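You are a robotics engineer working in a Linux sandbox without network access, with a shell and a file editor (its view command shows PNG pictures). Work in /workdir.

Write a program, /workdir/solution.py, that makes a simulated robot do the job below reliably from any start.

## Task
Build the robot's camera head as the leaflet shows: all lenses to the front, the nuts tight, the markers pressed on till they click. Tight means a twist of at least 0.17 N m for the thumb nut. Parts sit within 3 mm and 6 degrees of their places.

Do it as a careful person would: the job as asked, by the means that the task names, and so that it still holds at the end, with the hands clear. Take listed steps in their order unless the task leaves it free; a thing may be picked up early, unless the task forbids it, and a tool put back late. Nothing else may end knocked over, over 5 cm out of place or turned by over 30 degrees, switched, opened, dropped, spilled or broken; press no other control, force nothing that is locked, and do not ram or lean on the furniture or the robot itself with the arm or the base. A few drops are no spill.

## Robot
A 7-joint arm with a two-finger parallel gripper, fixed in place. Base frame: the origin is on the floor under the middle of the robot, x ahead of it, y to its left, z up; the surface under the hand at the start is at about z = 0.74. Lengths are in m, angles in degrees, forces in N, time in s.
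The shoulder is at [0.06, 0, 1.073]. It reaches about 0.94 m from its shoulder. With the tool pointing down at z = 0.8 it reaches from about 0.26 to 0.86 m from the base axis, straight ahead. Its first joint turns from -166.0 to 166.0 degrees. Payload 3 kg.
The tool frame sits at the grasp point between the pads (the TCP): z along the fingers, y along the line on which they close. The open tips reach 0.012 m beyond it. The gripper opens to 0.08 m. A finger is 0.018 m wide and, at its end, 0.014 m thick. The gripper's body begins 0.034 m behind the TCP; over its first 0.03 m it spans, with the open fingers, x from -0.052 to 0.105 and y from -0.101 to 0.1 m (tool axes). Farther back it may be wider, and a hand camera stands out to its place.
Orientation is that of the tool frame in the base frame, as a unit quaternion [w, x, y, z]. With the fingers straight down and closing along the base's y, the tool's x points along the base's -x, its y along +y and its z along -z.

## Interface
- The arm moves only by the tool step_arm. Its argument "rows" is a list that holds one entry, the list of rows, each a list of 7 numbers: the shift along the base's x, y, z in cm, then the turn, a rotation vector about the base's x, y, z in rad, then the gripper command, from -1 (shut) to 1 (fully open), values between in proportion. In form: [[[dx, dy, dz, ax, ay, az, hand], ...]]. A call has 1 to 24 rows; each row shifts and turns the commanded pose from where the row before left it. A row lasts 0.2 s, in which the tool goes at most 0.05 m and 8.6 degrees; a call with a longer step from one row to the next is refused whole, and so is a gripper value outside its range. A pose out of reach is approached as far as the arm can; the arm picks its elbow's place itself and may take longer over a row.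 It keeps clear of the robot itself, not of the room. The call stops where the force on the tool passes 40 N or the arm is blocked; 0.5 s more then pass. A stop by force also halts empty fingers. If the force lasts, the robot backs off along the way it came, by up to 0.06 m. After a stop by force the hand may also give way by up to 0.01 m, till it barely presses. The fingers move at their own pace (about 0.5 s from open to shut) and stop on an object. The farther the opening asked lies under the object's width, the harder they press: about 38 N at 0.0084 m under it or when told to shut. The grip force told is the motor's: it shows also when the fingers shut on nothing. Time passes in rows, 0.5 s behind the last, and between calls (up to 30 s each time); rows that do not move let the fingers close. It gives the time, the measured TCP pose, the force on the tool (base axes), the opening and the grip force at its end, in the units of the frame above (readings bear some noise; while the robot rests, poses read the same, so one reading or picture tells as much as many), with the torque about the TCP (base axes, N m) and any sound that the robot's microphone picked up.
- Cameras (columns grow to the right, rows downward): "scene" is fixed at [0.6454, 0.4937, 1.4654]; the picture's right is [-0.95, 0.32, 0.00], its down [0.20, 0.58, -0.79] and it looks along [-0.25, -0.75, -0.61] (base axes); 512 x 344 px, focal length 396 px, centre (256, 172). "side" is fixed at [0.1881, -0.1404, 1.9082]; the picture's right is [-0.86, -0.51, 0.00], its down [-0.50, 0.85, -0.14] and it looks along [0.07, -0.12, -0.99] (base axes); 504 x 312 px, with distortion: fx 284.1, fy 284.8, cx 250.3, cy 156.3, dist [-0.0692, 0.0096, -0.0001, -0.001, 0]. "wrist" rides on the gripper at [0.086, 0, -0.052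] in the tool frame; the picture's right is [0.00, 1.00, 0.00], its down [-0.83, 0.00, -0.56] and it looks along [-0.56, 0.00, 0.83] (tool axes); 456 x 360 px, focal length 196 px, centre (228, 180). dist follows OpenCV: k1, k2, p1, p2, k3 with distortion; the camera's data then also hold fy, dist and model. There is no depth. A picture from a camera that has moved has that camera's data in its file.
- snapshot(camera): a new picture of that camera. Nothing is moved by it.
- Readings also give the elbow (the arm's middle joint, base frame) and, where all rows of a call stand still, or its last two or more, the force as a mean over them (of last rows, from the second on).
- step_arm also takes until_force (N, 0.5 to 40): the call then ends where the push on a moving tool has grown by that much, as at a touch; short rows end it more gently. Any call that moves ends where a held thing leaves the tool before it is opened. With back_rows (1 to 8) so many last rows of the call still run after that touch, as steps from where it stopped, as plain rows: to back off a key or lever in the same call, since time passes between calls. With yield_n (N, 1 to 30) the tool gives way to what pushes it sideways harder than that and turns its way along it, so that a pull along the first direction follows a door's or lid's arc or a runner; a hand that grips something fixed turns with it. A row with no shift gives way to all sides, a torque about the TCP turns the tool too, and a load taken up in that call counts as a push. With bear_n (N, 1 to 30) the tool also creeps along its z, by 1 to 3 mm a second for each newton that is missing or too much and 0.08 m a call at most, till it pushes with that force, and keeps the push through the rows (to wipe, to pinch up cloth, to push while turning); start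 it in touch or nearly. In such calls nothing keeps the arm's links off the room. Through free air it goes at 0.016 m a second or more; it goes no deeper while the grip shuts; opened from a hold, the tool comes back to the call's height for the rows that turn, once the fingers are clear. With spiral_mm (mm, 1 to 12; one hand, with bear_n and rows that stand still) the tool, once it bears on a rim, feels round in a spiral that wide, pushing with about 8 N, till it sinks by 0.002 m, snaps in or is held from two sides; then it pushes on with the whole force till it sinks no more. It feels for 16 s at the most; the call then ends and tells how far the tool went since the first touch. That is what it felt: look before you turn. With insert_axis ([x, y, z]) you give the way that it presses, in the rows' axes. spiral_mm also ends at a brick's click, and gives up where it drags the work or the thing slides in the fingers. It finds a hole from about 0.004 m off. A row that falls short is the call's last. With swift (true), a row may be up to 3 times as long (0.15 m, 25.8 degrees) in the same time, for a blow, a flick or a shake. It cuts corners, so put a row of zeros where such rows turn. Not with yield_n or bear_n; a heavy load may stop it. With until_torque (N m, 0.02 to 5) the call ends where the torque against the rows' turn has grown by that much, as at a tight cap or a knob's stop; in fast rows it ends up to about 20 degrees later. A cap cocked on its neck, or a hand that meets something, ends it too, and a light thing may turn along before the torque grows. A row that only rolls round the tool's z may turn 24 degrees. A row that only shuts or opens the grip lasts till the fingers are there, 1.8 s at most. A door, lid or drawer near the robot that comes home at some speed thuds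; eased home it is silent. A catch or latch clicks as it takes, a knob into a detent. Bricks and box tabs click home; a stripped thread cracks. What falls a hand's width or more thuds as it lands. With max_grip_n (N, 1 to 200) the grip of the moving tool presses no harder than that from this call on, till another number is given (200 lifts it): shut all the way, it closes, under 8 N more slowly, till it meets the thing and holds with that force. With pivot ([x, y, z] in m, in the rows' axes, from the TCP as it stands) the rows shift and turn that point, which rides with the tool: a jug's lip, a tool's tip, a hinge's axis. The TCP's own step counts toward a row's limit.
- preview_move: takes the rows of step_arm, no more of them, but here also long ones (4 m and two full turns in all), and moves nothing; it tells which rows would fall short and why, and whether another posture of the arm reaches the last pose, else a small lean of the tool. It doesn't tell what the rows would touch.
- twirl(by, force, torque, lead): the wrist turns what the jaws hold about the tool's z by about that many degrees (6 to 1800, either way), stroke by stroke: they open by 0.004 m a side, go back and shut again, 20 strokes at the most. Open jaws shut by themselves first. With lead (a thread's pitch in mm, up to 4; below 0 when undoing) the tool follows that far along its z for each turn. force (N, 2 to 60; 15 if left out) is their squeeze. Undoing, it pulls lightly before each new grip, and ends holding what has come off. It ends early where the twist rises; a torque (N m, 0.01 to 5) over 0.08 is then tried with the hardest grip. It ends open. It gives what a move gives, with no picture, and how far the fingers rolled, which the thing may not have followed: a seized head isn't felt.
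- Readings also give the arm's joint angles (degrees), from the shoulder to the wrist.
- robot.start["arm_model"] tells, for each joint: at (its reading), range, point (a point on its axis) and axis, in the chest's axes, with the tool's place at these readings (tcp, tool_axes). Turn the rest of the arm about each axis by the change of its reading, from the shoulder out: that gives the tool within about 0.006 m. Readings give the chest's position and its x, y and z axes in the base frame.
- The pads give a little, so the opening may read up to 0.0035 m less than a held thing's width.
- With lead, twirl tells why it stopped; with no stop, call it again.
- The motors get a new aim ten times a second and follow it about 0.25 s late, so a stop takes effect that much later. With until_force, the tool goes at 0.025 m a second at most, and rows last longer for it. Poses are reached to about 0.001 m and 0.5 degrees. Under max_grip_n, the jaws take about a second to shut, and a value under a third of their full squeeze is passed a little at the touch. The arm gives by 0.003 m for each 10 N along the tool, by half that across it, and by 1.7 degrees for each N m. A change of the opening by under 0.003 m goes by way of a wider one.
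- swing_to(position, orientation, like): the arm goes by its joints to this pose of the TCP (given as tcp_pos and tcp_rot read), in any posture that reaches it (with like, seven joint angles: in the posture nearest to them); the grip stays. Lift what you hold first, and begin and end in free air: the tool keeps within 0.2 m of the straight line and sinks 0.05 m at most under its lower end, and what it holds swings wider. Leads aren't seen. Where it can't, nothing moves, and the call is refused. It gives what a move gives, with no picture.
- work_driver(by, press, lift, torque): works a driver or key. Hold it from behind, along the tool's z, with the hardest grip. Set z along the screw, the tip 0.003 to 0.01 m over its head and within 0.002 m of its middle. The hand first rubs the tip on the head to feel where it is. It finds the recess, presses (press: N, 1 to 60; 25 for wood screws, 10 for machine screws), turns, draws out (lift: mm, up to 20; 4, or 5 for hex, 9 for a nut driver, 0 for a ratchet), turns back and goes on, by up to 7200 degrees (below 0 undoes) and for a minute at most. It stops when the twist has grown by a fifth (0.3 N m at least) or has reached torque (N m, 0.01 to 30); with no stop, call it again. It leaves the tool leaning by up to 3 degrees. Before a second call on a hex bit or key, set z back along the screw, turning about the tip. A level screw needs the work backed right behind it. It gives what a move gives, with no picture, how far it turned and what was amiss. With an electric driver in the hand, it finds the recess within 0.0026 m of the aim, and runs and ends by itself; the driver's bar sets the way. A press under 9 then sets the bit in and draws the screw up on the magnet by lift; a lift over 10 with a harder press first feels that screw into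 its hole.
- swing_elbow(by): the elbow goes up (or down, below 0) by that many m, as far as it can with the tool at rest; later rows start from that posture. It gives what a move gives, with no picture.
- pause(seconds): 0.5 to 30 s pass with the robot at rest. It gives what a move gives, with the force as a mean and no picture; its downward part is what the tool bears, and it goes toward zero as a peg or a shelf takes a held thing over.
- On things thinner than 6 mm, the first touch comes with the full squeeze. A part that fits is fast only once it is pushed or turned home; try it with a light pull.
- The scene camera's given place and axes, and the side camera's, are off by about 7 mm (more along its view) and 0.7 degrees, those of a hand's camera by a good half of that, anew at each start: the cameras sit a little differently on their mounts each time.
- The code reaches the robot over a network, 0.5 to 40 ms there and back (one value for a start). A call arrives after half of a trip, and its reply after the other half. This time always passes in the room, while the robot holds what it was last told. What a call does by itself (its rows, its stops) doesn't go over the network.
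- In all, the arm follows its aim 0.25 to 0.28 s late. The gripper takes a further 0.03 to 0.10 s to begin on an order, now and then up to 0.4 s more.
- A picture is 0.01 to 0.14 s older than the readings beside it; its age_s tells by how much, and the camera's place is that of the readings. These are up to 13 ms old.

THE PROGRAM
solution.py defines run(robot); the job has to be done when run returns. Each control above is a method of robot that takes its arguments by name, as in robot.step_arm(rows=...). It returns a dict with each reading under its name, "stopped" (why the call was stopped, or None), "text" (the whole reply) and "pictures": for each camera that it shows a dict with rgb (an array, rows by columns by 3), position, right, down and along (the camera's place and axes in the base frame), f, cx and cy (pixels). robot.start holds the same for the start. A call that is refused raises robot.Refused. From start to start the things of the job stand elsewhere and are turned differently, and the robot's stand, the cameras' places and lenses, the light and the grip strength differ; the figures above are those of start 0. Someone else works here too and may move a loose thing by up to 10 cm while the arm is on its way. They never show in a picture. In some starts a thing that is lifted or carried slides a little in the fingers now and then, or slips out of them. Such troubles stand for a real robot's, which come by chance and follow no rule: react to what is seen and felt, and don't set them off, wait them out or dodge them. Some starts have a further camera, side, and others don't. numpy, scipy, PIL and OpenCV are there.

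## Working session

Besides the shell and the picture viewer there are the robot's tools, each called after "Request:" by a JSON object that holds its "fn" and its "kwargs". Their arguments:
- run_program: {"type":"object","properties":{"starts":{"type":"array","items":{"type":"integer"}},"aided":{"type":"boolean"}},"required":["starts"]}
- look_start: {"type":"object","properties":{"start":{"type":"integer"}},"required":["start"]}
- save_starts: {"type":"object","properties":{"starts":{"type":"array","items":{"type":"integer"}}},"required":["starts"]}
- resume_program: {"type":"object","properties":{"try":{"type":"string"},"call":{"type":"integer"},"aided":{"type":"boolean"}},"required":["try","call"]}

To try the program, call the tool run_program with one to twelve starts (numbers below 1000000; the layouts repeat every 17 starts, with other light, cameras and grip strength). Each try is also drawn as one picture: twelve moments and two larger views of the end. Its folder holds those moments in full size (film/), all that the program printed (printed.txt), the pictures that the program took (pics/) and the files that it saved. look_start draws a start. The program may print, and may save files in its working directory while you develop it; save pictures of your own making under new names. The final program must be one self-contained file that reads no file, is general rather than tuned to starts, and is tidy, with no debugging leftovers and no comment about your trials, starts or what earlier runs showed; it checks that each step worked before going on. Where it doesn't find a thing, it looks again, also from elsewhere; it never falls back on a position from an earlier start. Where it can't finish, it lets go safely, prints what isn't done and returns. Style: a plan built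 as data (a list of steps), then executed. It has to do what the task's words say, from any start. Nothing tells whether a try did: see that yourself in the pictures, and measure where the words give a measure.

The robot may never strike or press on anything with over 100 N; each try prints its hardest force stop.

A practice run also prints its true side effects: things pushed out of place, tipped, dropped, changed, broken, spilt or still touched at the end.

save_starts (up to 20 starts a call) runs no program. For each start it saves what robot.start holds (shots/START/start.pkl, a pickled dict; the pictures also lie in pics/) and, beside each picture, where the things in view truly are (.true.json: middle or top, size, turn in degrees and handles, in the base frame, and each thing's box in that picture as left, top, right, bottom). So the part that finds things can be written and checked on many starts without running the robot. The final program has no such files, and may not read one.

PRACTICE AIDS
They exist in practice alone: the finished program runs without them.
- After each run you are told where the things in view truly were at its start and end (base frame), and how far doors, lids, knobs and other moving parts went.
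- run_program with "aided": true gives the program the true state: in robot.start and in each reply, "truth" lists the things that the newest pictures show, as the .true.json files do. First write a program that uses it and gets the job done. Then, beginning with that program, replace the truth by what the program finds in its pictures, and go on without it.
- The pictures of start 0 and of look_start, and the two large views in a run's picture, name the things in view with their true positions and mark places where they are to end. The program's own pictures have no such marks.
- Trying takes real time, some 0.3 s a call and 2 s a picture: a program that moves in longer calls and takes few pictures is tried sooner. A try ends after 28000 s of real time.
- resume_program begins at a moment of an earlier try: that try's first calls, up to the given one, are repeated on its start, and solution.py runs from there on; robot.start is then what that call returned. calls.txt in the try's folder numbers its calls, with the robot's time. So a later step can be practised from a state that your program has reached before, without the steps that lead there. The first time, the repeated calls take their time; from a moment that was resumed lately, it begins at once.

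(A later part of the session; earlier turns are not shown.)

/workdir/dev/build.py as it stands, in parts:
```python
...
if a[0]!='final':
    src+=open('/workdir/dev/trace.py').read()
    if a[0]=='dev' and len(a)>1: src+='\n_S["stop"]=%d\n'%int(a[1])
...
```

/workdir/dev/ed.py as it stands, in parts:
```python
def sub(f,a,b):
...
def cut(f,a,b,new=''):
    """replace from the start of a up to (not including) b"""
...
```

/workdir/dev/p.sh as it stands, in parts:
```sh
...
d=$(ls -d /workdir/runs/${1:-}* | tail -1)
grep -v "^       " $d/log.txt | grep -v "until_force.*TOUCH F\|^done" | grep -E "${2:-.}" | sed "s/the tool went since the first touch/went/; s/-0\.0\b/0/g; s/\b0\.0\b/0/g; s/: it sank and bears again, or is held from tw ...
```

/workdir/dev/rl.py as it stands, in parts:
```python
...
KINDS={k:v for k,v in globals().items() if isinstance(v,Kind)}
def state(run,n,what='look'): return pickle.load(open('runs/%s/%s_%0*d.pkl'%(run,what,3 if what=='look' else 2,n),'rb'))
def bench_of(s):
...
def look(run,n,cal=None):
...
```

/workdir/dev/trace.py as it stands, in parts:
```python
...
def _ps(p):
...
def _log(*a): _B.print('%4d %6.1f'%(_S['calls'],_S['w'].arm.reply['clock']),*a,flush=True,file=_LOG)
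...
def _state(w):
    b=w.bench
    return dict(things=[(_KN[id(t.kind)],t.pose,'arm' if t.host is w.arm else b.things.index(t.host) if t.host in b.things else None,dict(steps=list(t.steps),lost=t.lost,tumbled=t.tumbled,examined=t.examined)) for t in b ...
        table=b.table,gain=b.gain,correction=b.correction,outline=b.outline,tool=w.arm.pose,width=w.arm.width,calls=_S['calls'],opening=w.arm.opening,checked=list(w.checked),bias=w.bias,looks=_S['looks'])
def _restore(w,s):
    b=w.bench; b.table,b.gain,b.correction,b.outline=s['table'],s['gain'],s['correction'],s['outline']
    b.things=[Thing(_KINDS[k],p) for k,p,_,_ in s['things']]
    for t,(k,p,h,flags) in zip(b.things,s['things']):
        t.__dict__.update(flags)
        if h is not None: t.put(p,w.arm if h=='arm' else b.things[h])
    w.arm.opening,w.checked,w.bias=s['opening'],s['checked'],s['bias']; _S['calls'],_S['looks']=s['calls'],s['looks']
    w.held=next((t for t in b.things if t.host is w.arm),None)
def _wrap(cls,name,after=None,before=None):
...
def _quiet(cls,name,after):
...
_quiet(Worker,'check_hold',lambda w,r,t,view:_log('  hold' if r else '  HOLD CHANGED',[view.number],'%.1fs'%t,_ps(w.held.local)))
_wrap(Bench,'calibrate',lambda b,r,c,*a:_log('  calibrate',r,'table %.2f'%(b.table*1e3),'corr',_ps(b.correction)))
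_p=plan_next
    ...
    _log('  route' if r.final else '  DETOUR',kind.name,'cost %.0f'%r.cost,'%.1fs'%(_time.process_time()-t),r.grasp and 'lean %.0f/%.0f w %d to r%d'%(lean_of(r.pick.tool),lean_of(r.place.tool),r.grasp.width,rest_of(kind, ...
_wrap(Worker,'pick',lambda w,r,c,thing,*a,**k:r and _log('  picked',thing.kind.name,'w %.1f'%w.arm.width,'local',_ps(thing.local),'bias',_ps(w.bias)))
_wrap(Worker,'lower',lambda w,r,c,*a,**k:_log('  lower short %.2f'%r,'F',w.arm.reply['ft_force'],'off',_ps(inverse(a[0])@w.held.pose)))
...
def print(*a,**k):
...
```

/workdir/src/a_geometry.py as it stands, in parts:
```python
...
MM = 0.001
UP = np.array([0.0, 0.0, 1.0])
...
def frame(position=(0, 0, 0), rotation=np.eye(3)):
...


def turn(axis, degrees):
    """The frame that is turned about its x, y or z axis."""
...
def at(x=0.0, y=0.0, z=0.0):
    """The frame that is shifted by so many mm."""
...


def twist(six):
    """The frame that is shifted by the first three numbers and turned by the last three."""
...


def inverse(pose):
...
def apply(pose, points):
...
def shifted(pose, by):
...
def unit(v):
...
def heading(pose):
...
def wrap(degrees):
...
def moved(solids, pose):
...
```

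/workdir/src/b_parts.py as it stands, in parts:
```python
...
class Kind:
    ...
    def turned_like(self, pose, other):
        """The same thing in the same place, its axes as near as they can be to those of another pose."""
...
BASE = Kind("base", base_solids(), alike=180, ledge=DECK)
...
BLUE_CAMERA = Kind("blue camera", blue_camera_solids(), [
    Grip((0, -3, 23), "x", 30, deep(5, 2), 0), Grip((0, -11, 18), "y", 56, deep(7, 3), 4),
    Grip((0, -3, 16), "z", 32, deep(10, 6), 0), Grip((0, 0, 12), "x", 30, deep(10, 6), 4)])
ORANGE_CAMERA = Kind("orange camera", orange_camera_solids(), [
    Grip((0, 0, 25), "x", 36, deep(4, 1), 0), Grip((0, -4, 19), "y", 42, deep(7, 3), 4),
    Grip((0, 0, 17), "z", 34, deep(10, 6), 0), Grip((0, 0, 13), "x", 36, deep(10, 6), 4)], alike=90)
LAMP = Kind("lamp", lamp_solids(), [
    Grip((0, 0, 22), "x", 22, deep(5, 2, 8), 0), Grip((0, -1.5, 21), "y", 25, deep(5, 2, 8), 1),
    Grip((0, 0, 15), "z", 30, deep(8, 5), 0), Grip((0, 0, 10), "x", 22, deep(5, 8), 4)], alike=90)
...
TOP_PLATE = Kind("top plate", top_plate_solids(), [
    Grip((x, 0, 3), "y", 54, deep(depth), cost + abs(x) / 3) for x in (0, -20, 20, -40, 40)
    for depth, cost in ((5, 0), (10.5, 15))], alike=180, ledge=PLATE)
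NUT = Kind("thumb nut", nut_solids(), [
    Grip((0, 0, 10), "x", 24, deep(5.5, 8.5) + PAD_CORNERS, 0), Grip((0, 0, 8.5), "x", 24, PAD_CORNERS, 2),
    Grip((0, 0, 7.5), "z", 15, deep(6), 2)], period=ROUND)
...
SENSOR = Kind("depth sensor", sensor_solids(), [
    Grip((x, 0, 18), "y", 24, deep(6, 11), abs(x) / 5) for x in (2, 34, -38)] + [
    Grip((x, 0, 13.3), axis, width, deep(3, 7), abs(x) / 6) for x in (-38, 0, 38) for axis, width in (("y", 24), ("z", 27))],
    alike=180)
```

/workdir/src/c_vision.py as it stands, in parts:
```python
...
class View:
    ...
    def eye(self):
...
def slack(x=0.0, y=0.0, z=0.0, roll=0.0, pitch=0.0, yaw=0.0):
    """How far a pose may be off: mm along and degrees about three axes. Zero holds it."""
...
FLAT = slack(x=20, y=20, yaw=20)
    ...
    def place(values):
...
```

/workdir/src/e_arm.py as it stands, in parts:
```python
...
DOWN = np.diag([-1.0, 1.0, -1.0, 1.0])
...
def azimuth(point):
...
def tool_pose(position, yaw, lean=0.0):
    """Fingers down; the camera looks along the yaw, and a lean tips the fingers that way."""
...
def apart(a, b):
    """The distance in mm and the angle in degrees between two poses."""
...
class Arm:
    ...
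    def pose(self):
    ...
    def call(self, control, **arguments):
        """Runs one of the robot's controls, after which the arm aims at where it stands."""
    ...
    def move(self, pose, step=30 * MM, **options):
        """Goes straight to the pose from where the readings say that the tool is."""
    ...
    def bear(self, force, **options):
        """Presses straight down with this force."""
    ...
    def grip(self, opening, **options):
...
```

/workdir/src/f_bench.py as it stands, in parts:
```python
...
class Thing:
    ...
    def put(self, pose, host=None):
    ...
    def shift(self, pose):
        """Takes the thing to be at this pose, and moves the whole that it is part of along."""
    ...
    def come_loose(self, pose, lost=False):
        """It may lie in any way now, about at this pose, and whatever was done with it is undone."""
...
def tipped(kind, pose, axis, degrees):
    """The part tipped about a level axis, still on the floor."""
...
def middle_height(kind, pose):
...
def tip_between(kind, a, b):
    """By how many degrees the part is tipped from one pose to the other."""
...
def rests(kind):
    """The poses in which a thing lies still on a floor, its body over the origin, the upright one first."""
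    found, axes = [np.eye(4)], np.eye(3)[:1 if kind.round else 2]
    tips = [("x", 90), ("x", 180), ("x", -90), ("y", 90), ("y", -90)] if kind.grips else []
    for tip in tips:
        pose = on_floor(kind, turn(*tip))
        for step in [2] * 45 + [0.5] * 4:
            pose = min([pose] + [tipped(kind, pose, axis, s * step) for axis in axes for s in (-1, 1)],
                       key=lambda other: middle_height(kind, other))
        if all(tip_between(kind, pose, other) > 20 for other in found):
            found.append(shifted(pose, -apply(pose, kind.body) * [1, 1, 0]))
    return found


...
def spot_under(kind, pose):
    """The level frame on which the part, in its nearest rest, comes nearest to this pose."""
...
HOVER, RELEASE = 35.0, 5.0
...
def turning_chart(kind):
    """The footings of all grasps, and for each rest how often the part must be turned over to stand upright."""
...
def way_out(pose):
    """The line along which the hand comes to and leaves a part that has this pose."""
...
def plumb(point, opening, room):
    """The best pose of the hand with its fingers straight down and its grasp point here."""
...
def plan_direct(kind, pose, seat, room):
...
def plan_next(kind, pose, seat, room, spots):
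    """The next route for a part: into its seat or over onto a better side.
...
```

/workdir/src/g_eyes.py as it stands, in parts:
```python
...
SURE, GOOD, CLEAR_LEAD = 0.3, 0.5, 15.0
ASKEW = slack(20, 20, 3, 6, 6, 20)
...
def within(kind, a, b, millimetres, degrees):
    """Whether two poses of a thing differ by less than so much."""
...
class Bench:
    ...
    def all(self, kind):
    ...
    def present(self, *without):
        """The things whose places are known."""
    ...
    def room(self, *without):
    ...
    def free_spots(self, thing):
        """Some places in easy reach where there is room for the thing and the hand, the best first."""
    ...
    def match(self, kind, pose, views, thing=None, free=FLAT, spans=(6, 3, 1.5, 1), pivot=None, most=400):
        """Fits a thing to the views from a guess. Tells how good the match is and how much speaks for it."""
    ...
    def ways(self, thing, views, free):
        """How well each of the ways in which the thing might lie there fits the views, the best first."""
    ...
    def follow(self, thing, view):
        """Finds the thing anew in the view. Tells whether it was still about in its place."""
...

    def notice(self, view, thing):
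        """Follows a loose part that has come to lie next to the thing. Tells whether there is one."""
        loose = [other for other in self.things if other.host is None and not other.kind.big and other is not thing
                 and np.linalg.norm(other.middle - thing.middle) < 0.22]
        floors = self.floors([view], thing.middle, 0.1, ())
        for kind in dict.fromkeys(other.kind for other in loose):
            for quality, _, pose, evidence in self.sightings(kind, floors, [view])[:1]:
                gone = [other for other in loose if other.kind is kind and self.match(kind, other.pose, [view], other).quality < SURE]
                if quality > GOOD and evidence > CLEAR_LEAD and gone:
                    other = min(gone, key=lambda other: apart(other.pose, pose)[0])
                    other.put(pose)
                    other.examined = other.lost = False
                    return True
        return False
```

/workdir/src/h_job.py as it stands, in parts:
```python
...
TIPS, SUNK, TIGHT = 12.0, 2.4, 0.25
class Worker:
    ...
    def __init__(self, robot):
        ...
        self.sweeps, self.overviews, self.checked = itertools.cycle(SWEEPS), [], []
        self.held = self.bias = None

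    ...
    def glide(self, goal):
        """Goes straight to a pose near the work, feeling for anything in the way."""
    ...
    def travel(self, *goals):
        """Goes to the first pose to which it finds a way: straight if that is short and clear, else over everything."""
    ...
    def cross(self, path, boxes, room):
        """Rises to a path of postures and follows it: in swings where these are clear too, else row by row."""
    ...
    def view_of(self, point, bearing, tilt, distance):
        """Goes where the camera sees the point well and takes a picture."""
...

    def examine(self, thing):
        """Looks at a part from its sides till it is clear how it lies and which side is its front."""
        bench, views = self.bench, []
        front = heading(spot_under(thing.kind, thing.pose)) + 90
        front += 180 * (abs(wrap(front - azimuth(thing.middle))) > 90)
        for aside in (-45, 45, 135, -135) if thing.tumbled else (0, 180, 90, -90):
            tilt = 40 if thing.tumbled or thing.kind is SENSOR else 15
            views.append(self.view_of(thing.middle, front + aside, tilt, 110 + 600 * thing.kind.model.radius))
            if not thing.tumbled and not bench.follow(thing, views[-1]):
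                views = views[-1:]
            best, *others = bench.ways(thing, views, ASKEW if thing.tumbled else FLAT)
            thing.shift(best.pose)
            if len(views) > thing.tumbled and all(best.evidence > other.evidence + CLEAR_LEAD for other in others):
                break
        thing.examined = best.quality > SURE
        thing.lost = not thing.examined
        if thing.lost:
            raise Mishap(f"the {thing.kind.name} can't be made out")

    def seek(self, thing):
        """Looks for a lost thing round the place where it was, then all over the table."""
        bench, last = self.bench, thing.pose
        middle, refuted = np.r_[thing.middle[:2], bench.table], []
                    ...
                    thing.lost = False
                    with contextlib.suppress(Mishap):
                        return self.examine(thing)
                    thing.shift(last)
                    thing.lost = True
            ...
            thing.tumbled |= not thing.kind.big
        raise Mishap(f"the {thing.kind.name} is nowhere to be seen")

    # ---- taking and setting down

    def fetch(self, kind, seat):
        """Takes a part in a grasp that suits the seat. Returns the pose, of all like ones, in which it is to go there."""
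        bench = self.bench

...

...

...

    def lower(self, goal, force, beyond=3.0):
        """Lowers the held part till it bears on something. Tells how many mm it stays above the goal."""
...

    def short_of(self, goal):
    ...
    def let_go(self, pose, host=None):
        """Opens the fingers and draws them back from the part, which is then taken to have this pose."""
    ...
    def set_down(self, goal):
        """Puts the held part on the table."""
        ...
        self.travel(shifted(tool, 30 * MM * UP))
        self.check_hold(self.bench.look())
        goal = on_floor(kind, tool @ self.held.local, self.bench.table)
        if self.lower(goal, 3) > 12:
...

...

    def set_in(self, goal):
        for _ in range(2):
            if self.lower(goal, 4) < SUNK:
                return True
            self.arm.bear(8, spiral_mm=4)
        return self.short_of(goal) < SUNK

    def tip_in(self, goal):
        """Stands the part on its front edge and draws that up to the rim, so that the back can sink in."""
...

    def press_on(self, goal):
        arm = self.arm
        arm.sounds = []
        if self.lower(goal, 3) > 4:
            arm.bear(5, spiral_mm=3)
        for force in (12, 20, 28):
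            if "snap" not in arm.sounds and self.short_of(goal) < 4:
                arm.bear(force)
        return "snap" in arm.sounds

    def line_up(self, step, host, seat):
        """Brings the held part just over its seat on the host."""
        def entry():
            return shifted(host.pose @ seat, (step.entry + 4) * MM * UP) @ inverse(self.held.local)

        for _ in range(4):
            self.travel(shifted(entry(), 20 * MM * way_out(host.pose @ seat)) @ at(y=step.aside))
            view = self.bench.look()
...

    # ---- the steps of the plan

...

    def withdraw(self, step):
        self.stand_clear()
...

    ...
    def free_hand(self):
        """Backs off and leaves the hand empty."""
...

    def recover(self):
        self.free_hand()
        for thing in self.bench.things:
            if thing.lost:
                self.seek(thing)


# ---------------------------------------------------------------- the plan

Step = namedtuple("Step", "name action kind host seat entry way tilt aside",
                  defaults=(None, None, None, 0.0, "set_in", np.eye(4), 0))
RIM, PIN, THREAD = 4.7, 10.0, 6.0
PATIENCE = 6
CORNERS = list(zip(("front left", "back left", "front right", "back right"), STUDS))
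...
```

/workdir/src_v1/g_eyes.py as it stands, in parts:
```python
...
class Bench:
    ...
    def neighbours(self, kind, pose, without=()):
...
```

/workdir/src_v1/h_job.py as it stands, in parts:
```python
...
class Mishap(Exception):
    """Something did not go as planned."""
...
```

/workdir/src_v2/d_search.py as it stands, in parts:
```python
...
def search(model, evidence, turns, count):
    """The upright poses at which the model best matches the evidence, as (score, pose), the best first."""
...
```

```bash
cd /workdir && cat > dev/t30.py <<'E'
import re,glob,collections
R=collections.defaultdict(list)
for f in sorted(glob.glob('runs/02[13]_*/log.txt')):
    step=None
    for l in open(f):
        m=re.search(r'STEP \d+ (.*)',l)
        if m: step=re.sub(r'(left|right|front|back|long|short) ','',m[1])
        m=re.search(r'lower short (\S+)',l)
        if m: R[step].append(float(m[1]))
        m=re.search(r"bear_n': 8.*went since the first touch: (\[.*?\])",l)
for k,v in R.items(): print(k,len(v),' '.join('%.1f'%x for x in sorted(v)))
E
python dev/t30.py; grep -h "bear_n': 8" runs/02[13]_*/log.txt | cut -c1-260 | sed "s/'insert_axis': \[0, 0, -1\], //; s/the tool went since the first touch//" | head -30
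```

```text
blue camera 56 -0.3 -0.2 -0.1 -0.1 -0.1 -0.1 -0.1 -0.1 -0.1 -0.1 -0.1 -0.0 -0.0 -0.0 -0.0 -0.0 -0.0 -0.0 0.0 -0.0 -0.0 0.0 0.0 0.0 0.0 0.1 0.1 0.1 0.1 0.1 0.1 0.2 0.2 0.2 0.2 0.3 0.3 0.4 0.5 0.7 2.1 2.6 2.8 3.0 3.0 3.0 3.0 3.1 3.1 3.1 3.1 3.5 3.6 3.7 3.8 4.1
orange camera 32 -1.0 -0.5 -0.4 -0.3 -0.2 -0.2 -0.1 -0.1 -0.1 -0.1 -0.0 -0.0 -0.0 0.0 0.0 0.1 0.1 0.2 0.2 0.2 0.2 0.3 0.4 1.3 2.0 2.3 2.8 2.9 3.2 3.6 3.7 4.1
circuit board 29 -0.8 -0.6 -0.5 -0.2 -0.2 -0.1 -0.1 -0.1 -0.1 0.0 0.0 0.0 -0.0 -0.0 0.0 0.1 0.2 0.3 0.3 0.3 0.8 5.9 5.9 9.5 9.9 10.0 10.8 10.8 10.9
spacer 121 -1.5 -1.2 -0.8 -0.7 -0.6 -0.6 -0.5 -0.4 -0.4 -0.3 -0.3 -0.3 -0.3 -0.3 -0.2 -0.2 -0.2 -0.2 -0.2 -0.2 -0.2 -0.1 -0.1 -0.1 -0.1 -0.1 -0.1 -0.1 -0.1 -0.1 -0.1 -0.1 -0.1 -0.1 -0.1 -0.1 -0.1 -0.1 -0.1 0.0 0.0 0.0 0.0 -0.0 0.0 0.0 0.0 0.0 0.0 0.0 0.0 0.0 0.0 0.0 0.0 0.1 0.1 0.1 0.1 0.1 0.1 0.1 0.1 0.1 0.1 0.1 0.1 0.2 0.2 0.2 0.3 0.3 0.3 0.4 1.3 1.4 1.7 2.5 3.9 10.8 19.5 45.0 47.7 47.8 47.9 48.0 48.0 48.1 48.1 48.1 48.1 48.2 48.2 48.2 48.2 48.3 48.7 48.9 50.0 51.1 52.8 58.0 58.2 58.3 58.4 58.4 58.5 58.5 58.6 58.6 58.7 58.7 58.8 59.0 59.0 59.0 59.1 59.2 59.3 59.3 59.5
top plate 28 -1.8 -0.8 -0.3 -0.2 -0.1 -0.1 -0.1 -0.1 0.0 0.0 0.1 0.2 0.3 0.3 0.3 0.3 0.4 3.3 3.4 3.8 6.3 6.3 6.3 12.1 15.5 15.8 17.2 17.5
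thumb nut 75 -2.1 -1.1 -0.7 -0.7 -0.6 -0.5 -0.4 -0.4 -0.4 -0.3 -0.3 -0.3 -0.3 -0.2 -0.2 -0.2 -0.2 -0.2 -0.1 -0.1 -0.1 0.0 0.0 0.0 0.0 0.0 0.0 0.1 0.1 0.1 0.3 1.6 4.1 4.2 4.5 4.6 4.7 4.7 4.8 5.0 5.4 5.5 5.6 5.6 5.7 5.7 5.7 5.8 5.9 5.9 5.9 5.9 6.1 6.2 6.2 6.2 9.9 10.1 10.3 10.4 10.5 10.5 10.5 10.5 10.6 10.6 10.7 10.8 10.9 11.0 11.0 11.0 11.0 11.2 12.4
marker 68 -3.1 -2.6 -1.0 -0.4 -0.3 -0.3 -0.2 -0.2 -0.1 -0.1 -0.1 -0.1 -0.1 -0.1 -0.1 -0.1 -0.1 -0.1 -0.1 -0.0 -0.0 -0.0 -0.0 -0.0 -0.0 -0.0 -0.0 0.1 0.1 0.1 0.1 0.1 0.2 0.3 1.1 1.1 2.9 4.3 6.0 7.2 7.5 7.5 7.6 8.0 8.0 8.1 8.2 8.2 8.3 8.4 8.5 8.5 8.6 8.7 8.7 8.8 8.9 9.0 9.3 9.6 9.8 9.8 9.9 10.0 10.0 10.1 10.1 11.6
depth sensor 34 -1.9 -0.6 -0.4 -0.3 -0.3 -0.3 -0.2 -0.2 -0.2 -0.2 -0.1 -0.1 -0.1 -0.1 -0.1 0.0 0.0 0.0 0.1 0.1 0.1 0.1 0.1 0.1 0.2 0.5 0.6 1.0 1.0 1.6 2.1 2.3 4.1 4.8
lamp 60 -1.9 -0.8 -0.3 -0.3 -0.3 -0.3 -0.2 -0.2 -0.2 -0.1 -0.1 -0.1 -0.1 -0.1 -0.1 -0.1 -0.1 -0.0 0.0 0.0 -0.0 0.0 0.0 0.1 0.1 0.1 0.1 0.1 0.7 0.8 0.8 1.1 1.3 1.4 1.5 1.7 1.7 1.9 2.0 2.5 2.6 2.8 2.9 3.0 3.3 3.4 3.6 3.7 3.8 3.8 3.8 4.0 4.5 4.5 4.7 4.8 4.8 5.0 5.0 5.0
  71  124.5   CALL step_arm {'bear_n': 8, 'spiral_mm': 4} | : [-0.0014, -0.0002, -0.0028] stopped in row 8: it sank and bears again, or is held from two sides F [-0.8, 0.2, 1.5] T [-0.03, 0.02, -0.0
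 162  278.8   CALL step_arm {'bear_n': 8, 'spiral_mm': 4} | : [-0.0006, 0.0013, 0.0] stopped in row 8: it sank and bears again, or is held from two sides F [-0.9, -1.5, -0.4] T [-0.01, -0.01, 0.02] 
 202  344.3   CALL step_arm {'bear_n': 8, 'spiral_mm': 4} | : [0.0005, -0.0006, -0.0063] stopped in row 8: it sank and bears again, or is held from two sides F [-0.9, 0.6, -2.2] T [0.01, -0.03, 0.01
 382 1198.4   CALL step_arm {'bear_n': 8, 'spiral_mm': 4} | : [0.0016, -0.0024, -0.0021] F [1.3, -1.5, 8.0] T [0.09, -0.15, -0.03] z 868.6 w 23.3
 408 1253.9   CALL step_arm {'bear_n': 8, 'spiral_mm': 4} | : [-0.0007, 0.0018, -0.0027] stopped in row 8: it sank and bears again, or is held from two sides F [0.2, 0.0, 0.1] T [-0.01, 0.01, -0.02]
 433 1306.2   CALL step_arm {'bear_n': 8, 'spiral_mm': 4} | : [-0.0012, 0.0016, -0.0034] stopped in row 8: it sank and bears again, or is held from two sides F [1.1, -0.6, 1.6] T [-0.04, 0.03, -0.02
  55   93.2   CALL step_arm {'bear_n': 8, 'spiral_mm': 4} | : [0.0015, -0.0001, -0.0034] stopped in row 8: it sank and bears again, or is held from two sides F [1.4, 0.9, 2.2] T [0.01, -0.07, 0.02] 
  79  145.8   CALL step_arm {'bear_n': 8, 'spiral_mm': 4} | : [0.0043, 0.0029, 0.0008] F [-1.3, 1.9, 6.6] T [0.03, 0.12, -0.01] z 819.3 w 35.6
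  81  163.7   CALL step_arm {'bear_n': 8, 'spiral_mm': 4} | : [0.0032, 0.0017, 0.0] F [-1.7, 2.6, 9.1] T [-0.13, 0.1, -0.04] z 819.4 w 35.6
 105  200.2   CALL step_arm {'bear_n': 8, 'spiral_mm': 4} | : [0.0004, -0.0008, -0.0027] stopped in row 8: it sank and bears again, or is held from two sides F [0.3, 0.8, 0.7] T [0.02, -0.04, -0.03]
 143  262.4   CALL step_arm {'bear_n': 8, 'spiral_mm': 4} | : [-0.0004, -0.0006, -0.0583] stopped in row 8: it sank and bears again, or is held from two sides F [-0.4, 0.5, 2.1] T [-0.05, 0.02, 0.01
 199  363.5   CALL step_arm {'bear_n': 8, 'spiral_mm': 4} | : [0.0006, -0.0016, 0.0] stopped in row 8: it sank and bears again, or is held from two sides F [2.1, -0.5, 0.0] T [-0.01, -0.02, 0.03] z 
 400 1329.7   CALL step_arm {'bear_n': 8, 'spiral_mm': 4} | : [-0.0015, -0.0005, -0.0029] stopped in row 8: it sank and bears again, or is held from two sides F [0.0, 0.4, 1.4] T [-0.05, 0.03, 0.07]
 425 1379.0   CALL step_arm {'bear_n': 8, 'spiral_mm': 4} | : [-0.0011, -0.002, -0.0035] stopped in row 8: it sank and bears again, or is held from two sides F [0.1, 0.2, 1.0] T [0.05, -0.02, -0.01]
  54   88.8   CALL step_arm {'bear_n': 8, 'spiral_mm': 4} | : [0.0002, -0.0021, -0.0032] stopped in row 8: it sank and bears again, or is held from two sides F [-0.9, 1.1, 0.0] T [0.02, 0.01, 0.01] 
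  94  147.7   CALL step_arm {'bear_n': 8, 'spiral_mm': 4} | : [-0.0009, -0.0009, -0.0027] stopped in row 8: it sank and bears again, or is held from two sides F [-0.8, 0.9, -0.2] T [-0.02, -0.04, 0.
 188  301.4   CALL step_arm {'bear_n': 8, 'spiral_mm': 4} | : [0.0008, -0.0002, -0.0481] stopped in row 8: it sank and bears again, or is held from two sides F [-0.1, -0.2, -1.0] T [-0.01, 0.0, 0.02
  86  144.4   CALL step_arm {'bear_n': 8, 'spiral_mm': 4} | : [-0.001, -0.0011, -0.0025] stopped in row 8: it sank and bears again, or is held from two sides F [-0.4, 0.7, 1.1] T [0.04, 0.05, 0.01] 
 106  177.1   CALL step_arm {'bear_n': 8, 'spiral_mm': 4} | : [0.0, -0.0028, -0.011] stopped in row 8: it sank and bears again, or is held from two sides F [-0.3, 0.4, -0.7] T [0.02, -0.02, 0.02] z 
 125  210.2   CALL step_arm {'bear_n': 8, 'spiral_mm': 4} | : [0.001, -0.0023, -0.0591] stopped in row 8: it sank and bears again, or is held from two sides F [0.3, -0.4, 1.3] T [-0.02, 0.0, 0.01] z
 144  243.0   CALL step_arm {'bear_n': 8, 'spiral_mm': 4} | : [0.0016, -0.0016, -0.0591] stopped in row 8: it sank and bears again, or is held from two sides F [-0.1, -0.7, 0.8] T [0.01, -0.02, -0.0
 163  277.3   CALL step_arm {'bear_n': 8, 'spiral_mm': 4} | : [0.0003, -0.0012, -0.048] stopped in row 8: it sank and bears again, or is held from two sides F [0.5, 0.7, 0.5] T [-0.01, 0.0, 0.02] z 
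 184  318.0   CALL step_arm {'bear_n': 8, 'spiral_mm': 4} | : [0.0001, -0.0023, 0.0] stopped in row 8: it sank and bears again, or is held from two sides F [-0.3, -0.2, 0.7] T [-0.03, 0.01, 0.01] z 
 409 1325.0   CALL step_arm {'bear_n': 8, 'spiral_mm': 4} | : [-0.0005, -0.0016, 0.0003] stopped in row 8: it sank and bears again, or is held from two sides F [-0.4, -0.3, 0.5] T [-0.02, 0.04, -0.0
 433 1372.3   CALL step_arm {'bear_n': 8, 'spiral_mm': 4} | : [-0.0005, -0.0008, 0.0002] stopped in row 8: it sank and bears again, or is held from two sides F [-1.4, 0.9, 0.7] T [0.04, 0.05, -0.04]
  69  110.4   CALL step_arm {'bear_n': 8, 'spiral_mm': 4} | : [0.0011, -0.0001, 0.0001] stopped in row 8: it sank and bears again, or is held from two sides F [-0.9, 0.5, 2.5] T [0.01, -0.05, -0.06]
  89  145.5   CALL step_arm {'bear_n': 8, 'spiral_mm': 4} | : [0.0006, -0.0008, -0.0025] stopped in row 8: it sank and bears again, or is held from two sides F [-0.3, 0.0, -0.1] T [0.02, -0.02, -0.0
 109  189.2   CALL step_arm {'bear_n': 8, 'spiral_mm': 4} | : [0.0, 0.0005, -0.0006] F [-0.5, 1.0, 7.4] T [-0.21, 0.26, 0.03] z 810.6 w 31.2
 150  259.7   CALL step_arm {'bear_n': 8, 'spiral_mm': 4} | : [0.0, -0.0015, -0.048] stopped in row 8: it sank and bears again, or is held from two sides F [0.2, 0.3, -0.1] T [0.03, -0.04, -0.01] z 
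 169  295.4   CALL step_arm {'bear_n': 8, 'spiral_mm': 4} | : [-0.0007, -0.0012, 0.0] stopped in row 8: it sank and bears again, or is held from two sides F [0.1, 0.8, 0.4] T [-0.05, -0.06, 0.02] z 
```

```bash
cd /workdir && cat > dev/t31.py <<'E'
exec(open('dev/rl.py').read())
import re,glob,collections
def ps(p):
    r=Rotation.from_matrix(p[:3,:3]).as_rotvec(degrees=True); return '[%.1f %.1f %.1f|%.1f %.1f %.1f]'%(*(p[:3,3]*1e3),*r)
R=collections.defaultdict(list)
for run in sorted(glob.glob('runs/023_*')):
    run=run[5:]; step=None; seen=set()
    for l in open('runs/%s/log.txt'%run):
        m=re.search(r'STEP (\d+)',l)
        if m: step=int(m[1]); 
        m=re.search(r'ways .* \[(\d+), (\d+), (\d+)\]',l)
        if m and step in (10,27) and step not in seen:
            seen.add(step); ns=list(map(int,m.groups())); s=state(run,ns[-1]); b=bench_of(s); vs=[look(run,n) for n in ns]
            host,=b.all(BASE if step==10 else TOP_PLATE); host.shift(b.match(host.kind,host.pose,vs,host).pose)
            for t in b.things:
                if t.seated and t.kind is not TOP_PLATE and (t.pose[2,3]>.82)==(step==27):
                    mid=frame(t.kind.body)
                    f=b.match(t.kind,t.pose,vs,t); a=b.match(t.kind,t.pose,vs,t,ASKEW); al=max([b.match(t.kind,t.pose@k,vs,t).evidence for k in t.kind.lookalikes[1:]]+[0])
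                    row=[f.quality,f.evidence,a.evidence-f.evidence,al-f.evidence,*apart(t.kind.turned_like(f.pose,t.pose)@mid,t.pose@mid),*apart(t.kind.turned_like(a.pose,t.pose)@mid,t.pose@mid)]
                    if t.kind in (SENSOR,LAMP,BLUE_CAMERA,ORANGE_CAMERA):
                        w={SENSOR:11.7,LAMP:11,BLUE_CAMERA:16.9,ORANGE_CAMERA:16.7}[t.kind]
                        for sgn in (1,-1):
                            e=t.pose@inverse(at(y=sgn*1.5)@at(y=-sgn*w)@turn('x',sgn*np.degrees(4.8/2/w))@at(y=sgn*w))
                            f2=b.match(t.kind,e,vs,t); a2=b.match(t.kind,e,vs,t,ASKEW); row+=[f2.quality,apart(f2.pose@mid,e@mid)[0],a2.evidence-f2.evidence]
                    R[t.kind.name].append(row)
np.set_printoptions(linewidth=200,suppress=True,precision=1)
print('q e askew+ alike+ flat(mm deg) askew(mm deg) | rim: q mm askew+')
for k,r in R.items():
    r=np.array(r); r[:,0]*=100
    if r.shape[1]>8: r[:,[8,11]]*=100
    print(k,len(r)); print(np.percentile(r,[0,50,100],axis=0))
E
python dev/t31.py
```

```text
q e askew+ alike+ flat(mm deg) askew(mm deg) | rim: q mm askew+
spacer 36
[[  82.2   96.    -2.5 -176.9    0.1    0.     0.1    0. ]
 [  89.   146.2    1.7 -146.2    0.6    0.     0.7    0.2]
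 [  93.3  176.9   12.7  -96.     1.1    0.     1.1    0.9]]
blue camera 18
[[  58.9  172.8  -21.3 -256.6    0.2    0.     0.1    0.2   38.2    0.2  140.    35.     2.   152. ]
 [  76.3  217.9    6.8 -217.9    0.6    0.2    0.7    1.4   49.5    0.8  158.5   44.9    2.8  204.3]
 [  83.   256.6   21.7 -172.8    0.9    1.2    1.1    4.1   54.5    1.7  190.1   49.3    3.6  228. ]]
orange camera 9
[[   3.8 -164.5   -6.4 -108.3    0.2    0.1    0.3    0.6    3.1    0.3  -15.7    4.2    0.8  -47.7]
 [  68.6  218.6   -0.3  -95.3    0.7    0.5    0.7    0.9   45.2    1.   133.8   39.4    2.3  186.8]
 [  74.5  230.    18.6  164.5    2.9    4.1    5.5   12.1   51.6    2.9  150.5   47.1    3.4  206.2]]
circuit board 9
[[  59.7  406.    -2.6 -536.5    0.2    0.     0.2    0.1]
 [  63.9  468.1    0.8 -468.1    0.5    0.3    0.5    0.4]
 [  72.5  536.5   13.2 -406.     0.6    0.5    0.7    0.7]]
depth sensor 7
[[ 52.1  65.    4.2 -36.9   0.2   0.    0.4   0.2  46.8   0.3  65.7  49.1   3.1  -1.6]
 [ 57.3  93.8  38.2 -20.5   0.5   0.1   0.7   1.2  50.1   0.9  98.6  58.8   4.   56.8]
 [ 65.  155.   94.7 -13.8   0.8   0.4   0.9   5.6  54.9   2.  123.8  62.9   4.4 112.2]]
thumb nut 28
[[  70.3   52.9   -3.  -133.8    0.3    0.     0.4    0.4]
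 [  82.9  107.5    1.8 -107.5    0.8    0.     1.     1.5]
 [  87.2  133.8   26.4  -52.9    1.2    0.     1.8    4.2]]
short marker 14
[[  61.8   96.9  -24.2 -122.9    0.1    0.     0.2    0.2]
 [  68.   107.5    1.  -107.5    0.2    0.     0.4    0.4]
 [  71.   122.9    6.8  -96.9    0.4    0.     0.9    0.9]]
lamp 14
[[ 65.2  93.7  -0.8 -60.3   0.2   0.    0.3   0.8  44.7   1.   62.7  44.    1.9  82.3]
 [ 75.9 122.6   4.4 -37.1   0.5   0.2   0.6   1.8  49.    1.4  81.2  47.9   2.3  95. ]
 [ 79.8 145.2  16.1 -23.    1.    0.9   1.6   2.6  53.7   2.9 107.4  53.2   5.5 132.5]]
long marker 14
[[  59.9  125.3   -5.9 -184.2    0.1    0.     0.1    0. ]
 [  68.5  145.7    0.3 -145.7    0.3    0.     0.4    0.2]
 [  73.7  184.2    8.  -125.3    0.5    0.     0.9    0.4]]
```

```bash
cd /workdir && cat dev/crop.py; python dev/crop.py 023_start12 SENSOR 142 143 144 149 150 151
```

```text
"""crop.py RUN kindname n[:nxt] ... : enlarged crops round the held (or nearest) thing of that kind, with and without outline"""
import sys
exec(open('dev/rl.py').read())
def crop(run,n,kind,nxt=0,half=60,s=3,pose=None):
    v=look(run,n); st=state(run,n); b=bench_of(state(run,n+nxt))
    t=min(b.all(kind),key=lambda t:(t.host is not b.arm,np.linalg.norm(t.middle-st['tool'][:3,3])))
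    P=pose if pose is not None else st['tool']@t.local if t.host is b.arm else t.pose
    c=v.project(apply(P,kind.model.middle)).astype(int); x0,y0=np.clip(c-half,0,v.size-2*half)
    im=cv2.resize(v.rgb.clip(0,255).astype('u1')[y0:y0+2*half,x0:x0+2*half,::-1],None,fx=s,fy=s,interpolation=cv2.INTER_CUBIC); raw=im.copy()
    o=visible_outline(v,kind.model,P,[(x.kind.model,x.pose) for x in b.things if x is not t and not x.lost],most=200)
    for q in v.project(apply(P,o.points)): cv2.circle(im,tuple(np.round((q-[x0,y0]+.5)*s*8-4).astype(int)),6,(255,0,255),-1,shift=3)
    cv2.putText(im,str(n),(5,22),0,.7,(0,0,255),2); return im
if __name__=='__main__':
    a=sys.argv[3:]; o=dict(x.split('=') for x in a if '=' in x)
    ims=[crop(sys.argv[1],int(x.split(':')[0]),KINDS[sys.argv[2]],int((x+':0').split(':')[1]),int(o.get('half',60)),float(o.get('s',3))) for x in a if '=' not in x]
    cols=int(o.get('cols',4)); ims+=[ims[0]*0]*(-len(ims)%cols if len(ims)>cols else 0)
    cv2.imwrite('v/a.png',np.vstack([np.hstack(ims[i:i+cols]) for i in range(0,len(ims),cols)]))
```

View /workdir/v/a.png

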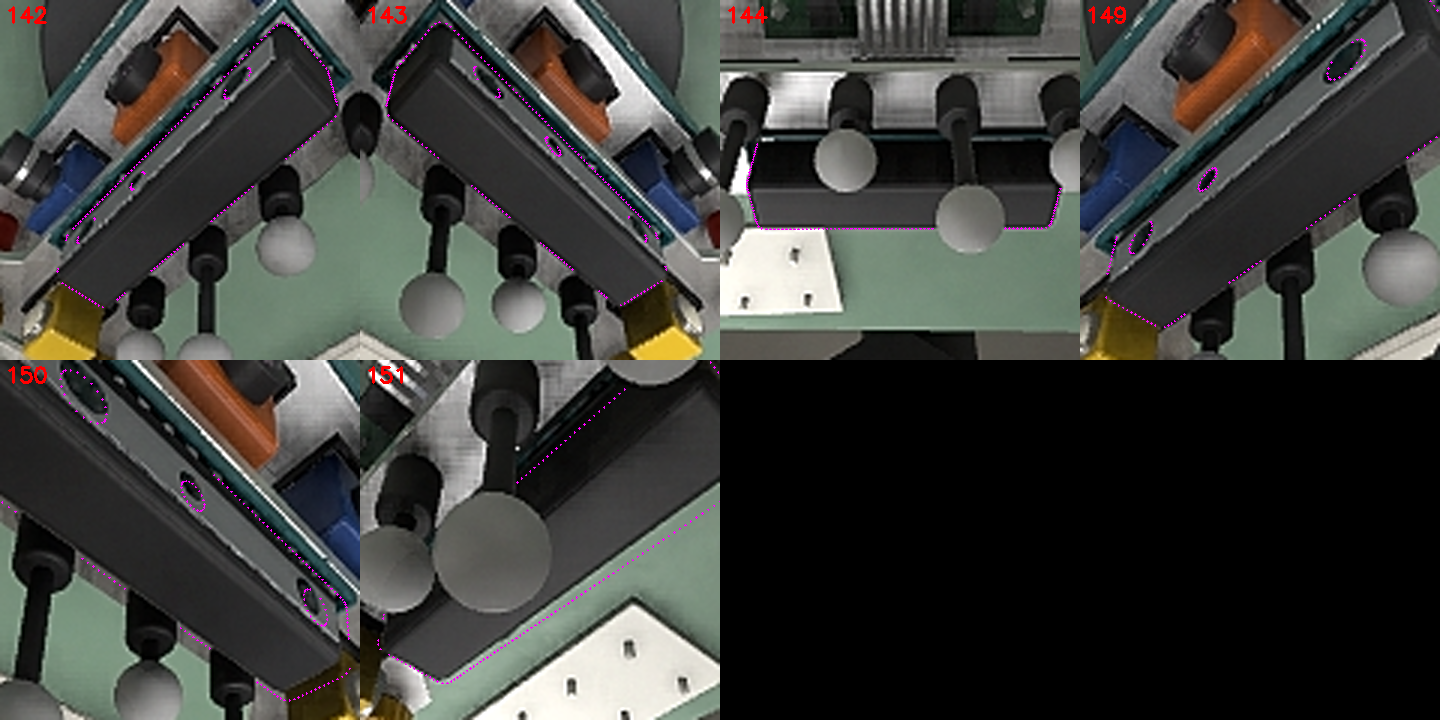

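```bash
cd /workdir && cat > /tmp/e1.py <<'E'
exec(open('dev/ed.py').read())
H='h_job.py'
sub(H,"self.held = self.bias = None","self.held = self.pinch = None")
cut(H,'    def examine(self, thing):','    def seek(self',
'''    def examine(self, thing):
        """Looks at a part from its sides till it is clear how it lies and which side is its front."""
        bench, views = self.bench, []
        front = heading(spot_under(thing.kind, thing.pose)) + 90
        front += 180 * (abs(wrap(front - azimuth(thing.middle))) > 90)
        for aside in (-45, 45, 135, -135) if thing.tumbled else (0, 180, 90, -90):
            tilt = 40 if thing.tumbled or thing.kind is SENSOR else 15
            views.append(self.view_of(thing.middle, front + aside, tilt, 110 + 600 * thing.kind.model.radius))
            if not thing.tumbled and not bench.follow(thing, views[-1]):
                views = views[-1:]
            best, *others = bench.ways(thing, views, ASKEW if thing.tumbled else FLAT)
            thing.shift(best.pose)
            if len(views) > 2 * thing.tumbled and all(best.evidence > other.evidence + CLEAR_LEAD for other in others):
                break
        thing.examined = best.quality > SURE
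        thing.lost = not thing.examined
        if thing.lost:
            raise Mishap(f"the {thing.kind.name} can't be made out")
        if thing.tumbled:
            bench.review(views, thing)

''')
cut(H,'    def fetch(self, kind, seat):','    def lower(self',
'''    def choose(self, kind, seat):
        """The loose part of this kind that has fallen, or else the one that is easiest to bring to the seat."""
        def effort(thing):
            return -1 if thing.tumbled else plan_direct(kind, thing.pose, seat, self.bench.room(thing)).cost

        return min((thing for thing in self.bench.all(kind) if not thing.seated), key=effort)

    def make_out(self, thing):
        """Makes sure of how a part lies, where that is in doubt."""
        if not thing.examined and (thing.tumbled or len(thing.kind.lookalikes) > 1):
            self.examine(thing)
        self.seek_the_lost()

    def fetch(self, thing, seat):
        """Takes a part in a grasp that suits the seat. Returns the pose, of all like ones, in which it is to go there."""
        bench, kind = self.bench, thing.kind
        for _ in range(6):
            self.make_out(thing)
            route = plan_next(kind, thing.pose, seat, bench.room(thing), bench.free_spots(thing))
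            if route.cost == np.inf:
                thing.come_loose(thing.pose)
                raise Mishap(f"there is no way to grip the {kind.name}")
            if self.pick(thing, route):
                if route.final:
                    return route.place.pose
                self.set_down(route.place.pose)
        raise Mishap(f"the {kind.name} does not come to lie as it should")

    def pick(self, thing, route):
        """Grips and lifts the thing, unless a last look shows that something has moved."""
        arm, bench = self.arm, self.bench
        thing.put(route.pick.pose)
        grasp, line = inverse(thing.pose) @ route.pick.tool, way_out(thing.pose)
        arm.opening = route.pick.opening
        self.travel(shifted(route.pick.tool, HOVER * MM * line))
        if abs(arm.width - arm.opening) > 2:
            arm.grip(arm.opening)
        view = bench.look()
        if not bench.follow(thing, view) or bench.notice(view, thing):
            return False
        thing.examined, tool = False, thing.pose @ grasp
        try:
            self.glide(shifted(tool, 25 * MM * line))
            self.glide(tool)
            arm.grip(0)
            if not route.grasp.width - 5 < arm.width < (route.grasp.width + 3 if route.final else route.pick.opening - 4):
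                raise Mishap(f"the fingers missed the {thing.kind.name}")
        except Mishap:
            bench.shunned.append(tool)
            thing.come_loose(thing.pose)
            raise
        view = bench.look()
        guesses = [thing.pose] + [arm.pose @ inverse(route.grasp.tool)] * (not route.final)
        thing.put(max((bench.match(thing.kind, guess, [view], thing) for guess in guesses), key=lambda way: way.quality).pose, arm)
        self.held, self.pinch = thing, route.grasp.middle
        arm.move(shifted(arm.pose, HOVER * MM * line), 10 * MM)
        return True

    def check_hold(self, view):
        """Finds out whether the held part has slid down between the pads or swung on them. Tells whether it has stayed put."""
        thing, closing = self.held, self.arm.pose[:3, 1]
        level = unit(np.cross(closing, UP))
        pivot = frame(apply(thing.pose, self.pinch), np.c_[level, closing, np.cross(level, closing)])

        def seen(slide, free=slack(z=5, roll=2, pitch=8)):
            guess = pivot @ slide @ inverse(pivot) @ thing.pose
            return self.bench.match(thing.kind, guess, [view], thing, free, pivot=pivot)

        best = seen(np.eye(4))
        if best.quality < GOOD:
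            slides = [at(z=-drop) @ turn("y", swing) for drop in (0, 5, 10) for swing in (0, -10, 10, -22, 22)]
            slid = max((seen(slide, slack(2, 0, 4, 2, 8)) for slide in slides), key=lambda way: way.quality)
            best = slid if slid.quality > best.quality + 0.15 else best
        if best.quality < SURE / 2:
            raise Mishap(f"the {thing.kind.name} has slid far in the fingers")
        if np.less(apart(best.pose, thing.pose), (2.2, 7)).all():
            return True
        thing.put(best.pose, self.arm)
        return False

''')
sub(H,'''        self.check_hold(self.bench.look())
        goal''','''        with contextlib.suppress(Mishap):
            self.check_hold(self.bench.look())
        goal''')
cut(H,'    def set_in(self, goal):','    def tip_in',
'''    def set_in(self, goal):
        for sunk in (SUNK / 2, SUNK):
            if self.lower(goal, 4) < sunk:
                return True
            self.arm.bear(8, spiral_mm=4)
        return self.short_of(goal) < SUNK

''')
cut(H,'    def press_on(self, goal):','    def line_up',
'''    def press_on(self, goal):
        """Presses the part on till it clicks. Where it jams, the fingers let it right itself and grip it anew."""
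        arm = self.arm
        arm.sounds = []
        if self.lower(goal, 3) > 4:
            arm.bear(5, spiral_mm=3)
        for force in (12, 20, 28):
            if "snap" in arm.sounds or self.short_of(goal) > 4:
                break
            arm.bear(force)
            if "snap" not in arm.sounds:
                arm.grip(arm.width + 1 + RELEASE)
                arm.move(goal @ inverse(self.held.local))
                arm.grip(0)
        return "snap" in arm.sounds

''')
cut(H,'    # ---- the steps of the plan','    def withdraw',
'''    def install(self, thing, step, host):
        seat = inverse(host.pose) @ self.fetch(thing, host.pose @ step.seat @ step.tilt)
        for _ in range(3):
            self.line_up(step, host, seat)
            if getattr(self, step.way)(host.pose @ seat):
                return self.let_go(host.pose @ seat @ inverse(step.tilt), host.root)
            self.arm.move(shifted(self.arm.pose, (step.entry + 5) * MM * UP), 5 * MM)
        raise Mishap(f"the {step.kind.name} would not go in")

    def withstands(self, nut):
        """Grips the nut hard and turns it slowly. Tells whether it bears the twist that makes it tight."""
        arm, opening = self.arm, self.arm.width
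        try:
            arm.grip(0)
            if abs(arm.width - nut.kind.grips[0].width) > 4:
                raise Mishap("the thumb nut is not on its stud")
        except Mishap:
            nut.come_loose(nut.pose, lost=True)
            raise
        slack_twist, start = arm.reply["torque"][2], arm.aim
        arm.follow([start @ turn("z", 1.5 * k) for k in range(1, 25)], until_torque=TIGHT)
        borne = arm.call("pause", seconds=0.5)["torque"][2] - slack_twist
        arm.grip(opening)
        return borne > 0.85 * TIGHT

    def misplaced(self, things, host):
        """Looks at fitted parts from three sides. Returns those that are not in their places, and how they seem to lie."""
        bench, middle = self.bench, np.mean([thing.middle for thing in things], axis=0)
        distance = 190 if len(things) > 1 else 110 + 600 * things[0].kind.model.radius
        views = [self.view_of(middle, heading(host.pose) + 90 + aside, 40, distance) for aside in (-45, 45, 180)]
        bench.follow(host, views[-1])
        host.shift(bench.match(host.kind, host.pose, views, host).pose)
        seen = {thing: bench.ways(thing, views, ASKEW)[0] for thing in things}
        return {thing: best.pose for thing, best in seen.items()
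                if best.quality < SURE or not within(thing.kind, best.pose, thing.pose, 2.4, 5.5)}

    def check_seat(self, thing, host):
        """Takes a close look at a fitted part. If it is not in its place, it counts as loose again."""
        for pose in self.misplaced([thing], host).values():
            thing.come_loose(pose)
            raise Mishap(f"the {thing.kind.name} does not sit in its place")

    # ---- the steps of the plan

    def fit(self, step):
        bench = self.bench
        host, = bench.all(step.host)
        thing = self.choose(step.kind, host.pose @ step.seat @ step.tilt)
        self.make_out(thing)
        if step.way != "press_on" and within(thing.kind, thing.pose, host.pose @ step.seat, 2, 4):
            thing.put(host.pose @ step.seat, host.root)
        else:
            self.install(thing, step, host)
        thing.steps, thing.tumbled = [step.name], False
        view = bench.look()
        bench.follow(host, view)
        seen = bench.match(thing.kind, thing.pose, [view], thing)
        if seen.quality < 0.45 or not within(thing.kind, seen.pose, thing.pose, 1.6, 3):
            self.check_seat(thing, host)

    def tighten(self, step):
        """Runs a nut down its stud till it withstands the twist."""
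        arm, bench = self.arm, self.bench
        host, = bench.all(step.host)
        nut = min(bench.all(NUT), key=lambda nut: apart(nut.pose, host.pose @ step.seat)[0])

        def grasp_point():
            return apply(host.pose @ step.seat, (8.5 + TIPS) * MM * UP)

        arm.opening = 34
        self.travel(shifted(plumb(grasp_point(), arm.opening, bench.room(nut)), 25 * MM * UP))
        bench.follow(host, bench.look())
        tool = tool_pose(grasp_point(), heading(arm.pose @ DOWN))
        self.glide(tool)
        for _ in range(8):
            arm.call("twirl", by=720, force=15, torque=TIGHT, lead=1.0)
            arm.opening = arm.width
            self.glide(tool)
            if tight := self.withstands(nut):
                break
        arm.move(shifted(arm.pose, HOVER * MM * UP), 6 * MM)
        if not tight:
            raise Mishap("the thumb nut does not get tight")
        nut.put(host.pose @ step.seat, host.root)
        nut.steps.append(step.name)

    def inspect(self, step):
        host, = self.bench.all(step.host)
        for thing in self.misplaced([thing for kind in step.kind for thing in self.bench.all(kind)], host):
            self.check_seat(thing, host)
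        self.checked.append(step.name)

''')
cut(H,'    def recover(self):','\n\n# ---------------------------------------------------------------- the plan',
'''    def recover(self):
        self.free_hand()
        self.seek_the_lost()
''')
sub(H,'''        raise Mishap(f"the {thing.kind.name} is nowhere to be seen")
''','''        raise Mishap(f"the {thing.kind.name} is nowhere to be seen")

    def seek_the_lost(self):
        for thing in self.bench.things * 2:
            if thing.lost:
                self.seek(thing)
''')
sub(H,"PATIENCE = 6","PATIENCE = 9")
G='g_eyes.py'
sub(G,'''    def notice(self, view, thing):''','''    def review(self, views, fallen):
        """Finds out whether a fallen part has shifted or toppled its loose neighbours."""
        for thing in self.present(fallen):
            if thing.host is None and not thing.kind.big and np.linalg.norm(thing.middle - fallen.middle) < 0.15:
                seen = self.match(thing.kind, thing.pose, views, thing)
                if seen.quality > GOOD and seen.evidence > CLEAR_LEAD:
                    thing.shift(seen.pose)
                elif seen.quality < SURE and seen.evidence < -CLEAR_LEAD:
                    thing.come_loose(thing.pose, lost=True)

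    def notice(self, view, thing):''')
F='f_bench.py'
sub(F,'''        if all(tip_between(kind, pose, other) > 20 for other in found):''','''        firm = all(middle_height(kind, tipped(kind, pose, axis, s * 8)) > middle_height(kind, pose) for axis in axes for s in (-1, 1))
        if firm and all(tip_between(kind, pose, other) > 20 for other in found):''')
T='/workdir/dev/trace.py'
sub(T,"bias=w.bias,","pinch=w.pinch,shunned=list(b.shunned),")
sub(T,"w.arm.opening,w.checked,w.bias=s['opening'],s['checked'],s['bias']","w.arm.opening,w.checked,w.pinch,b.shunned=s['opening'],s['checked'],s.get('pinch'),s.get('shunned',[])")
sub(T,",'bias',_ps(w.bias))",")")
sub(T,"_wrap(Bench,'calibrate'","_quiet(Bench,'review',lambda b,r,t,*a:_log('  review lost:',[x.kind.name for x in b.things if x.lost]))\n_wrap(Worker,'withstands',lambda w,r,c,*a:_log('  withstands',r))\n_wrap(Bench,'calibrate'")
E
python /tmp/e1.py && cat > /tmp/t.py <<'E'
exec(open('dev/rl.py').read())
for k in KINDS.values():
    if k.grips: print(k.name,[ (round(middle_height(k,r)*1e3,1),np.round(r[2,:3],2).tolist()) for r in rests(k)],turning_chart(k)[1])
E
python /tmp/t.py
```

```text
blue camera [(np.float64(16.2), [0.0, 0.0, 1.0]), (np.float64(27.8), [0.0, 1.0, 0.0]), (np.float64(16.2), [0.0, 0.0, -1.0]), (np.float64(27.8), [0.0, -1.0, 0.0]), (np.float64(14.8), [-1.0, 0.0, 0.0]), (np.float64(14.8), [1.0, 0.0, 0.0])] [0, 1, 2, 1, 1, 1]
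orange camera [(np.float64(17.2), [0.0, 0.0, 1.0]), (np.float64(20.7), [0.0, 1.0, 0.0]), (np.float64(17.2), [0.0, 0.0, -1.0]), (np.float64(20.7), [0.0, -1.0, 0.0]), (np.float64(17.8), [-1.0, 0.0, 0.0]), (np.float64(17.8), [1.0, 0.0, 0.0])] [0, 1, 2, 1, 1, 1]
lamp [(np.float64(15.1), [0.0, 0.0, 1.0]), (np.float64(12.5), [0.0, 1.0, 0.0]), (np.float64(15.1), [0.0, 0.0, -1.0]), (np.float64(12.5), [0.0, -1.0, 0.0]), (np.float64(11.0), [-1.0, 0.0, 0.0]), (np.float64(11.0), [1.0, 0.0, 0.0])] [0, 1, 2, 1, 1, 1]
circuit board [(np.float64(11.0), [0.0, 0.0, 1.0]), (np.float64(12.0), [0.0, 1.0, -0.09]), (np.float64(11.0), [0.0, 0.0, -1.0])] [0, 1, inf]
spacer [(np.float64(21.0), [0.0, 0.0, 1.0]), (np.float64(7.3), [0.0, 1.0, 0.0])] [0, 1]
top plate [(np.float64(8.0), [0.0, 0.0, 1.0]), (np.float64(6.1), [0.0, 0.12, -0.99])] [0, inf]
thumb nut [(np.float64(7.6), [0.0, 0.0, 1.0]), (np.float64(12.4), [0.0, 1.0, 0.0]), (np.float64(7.6), [0.0, 0.0, -1.0])] [0, 1, 2]
short marker [(np.float64(22.9), [0.0, 0.0, 1.0]), (np.float64(8.8), [0.0, 1.0, 0.06])] [0, 1]
long marker [(np.float64(35.9), [0.0, 0.0, 1.0]), (np.float64(8.6), [0.0, 1.0, 0.03])] [0, 1]
depth sensor [(np.float64(13.3), [0.0, 0.0, 1.0]), (np.float64(11.8), [0.0, 1.0, 0.0]), (np.float64(13.3), [0.0, 0.0, -1.0]), (np.float64(11.8), [0.0, -1.0, 0.0]), (np.float64(54.7), [-1.0, 0.0, 0.0]), (np.float64(54.7), [1.0, 0.0, 0.0])] [0, 2, 2, 2, 1, 1]
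```

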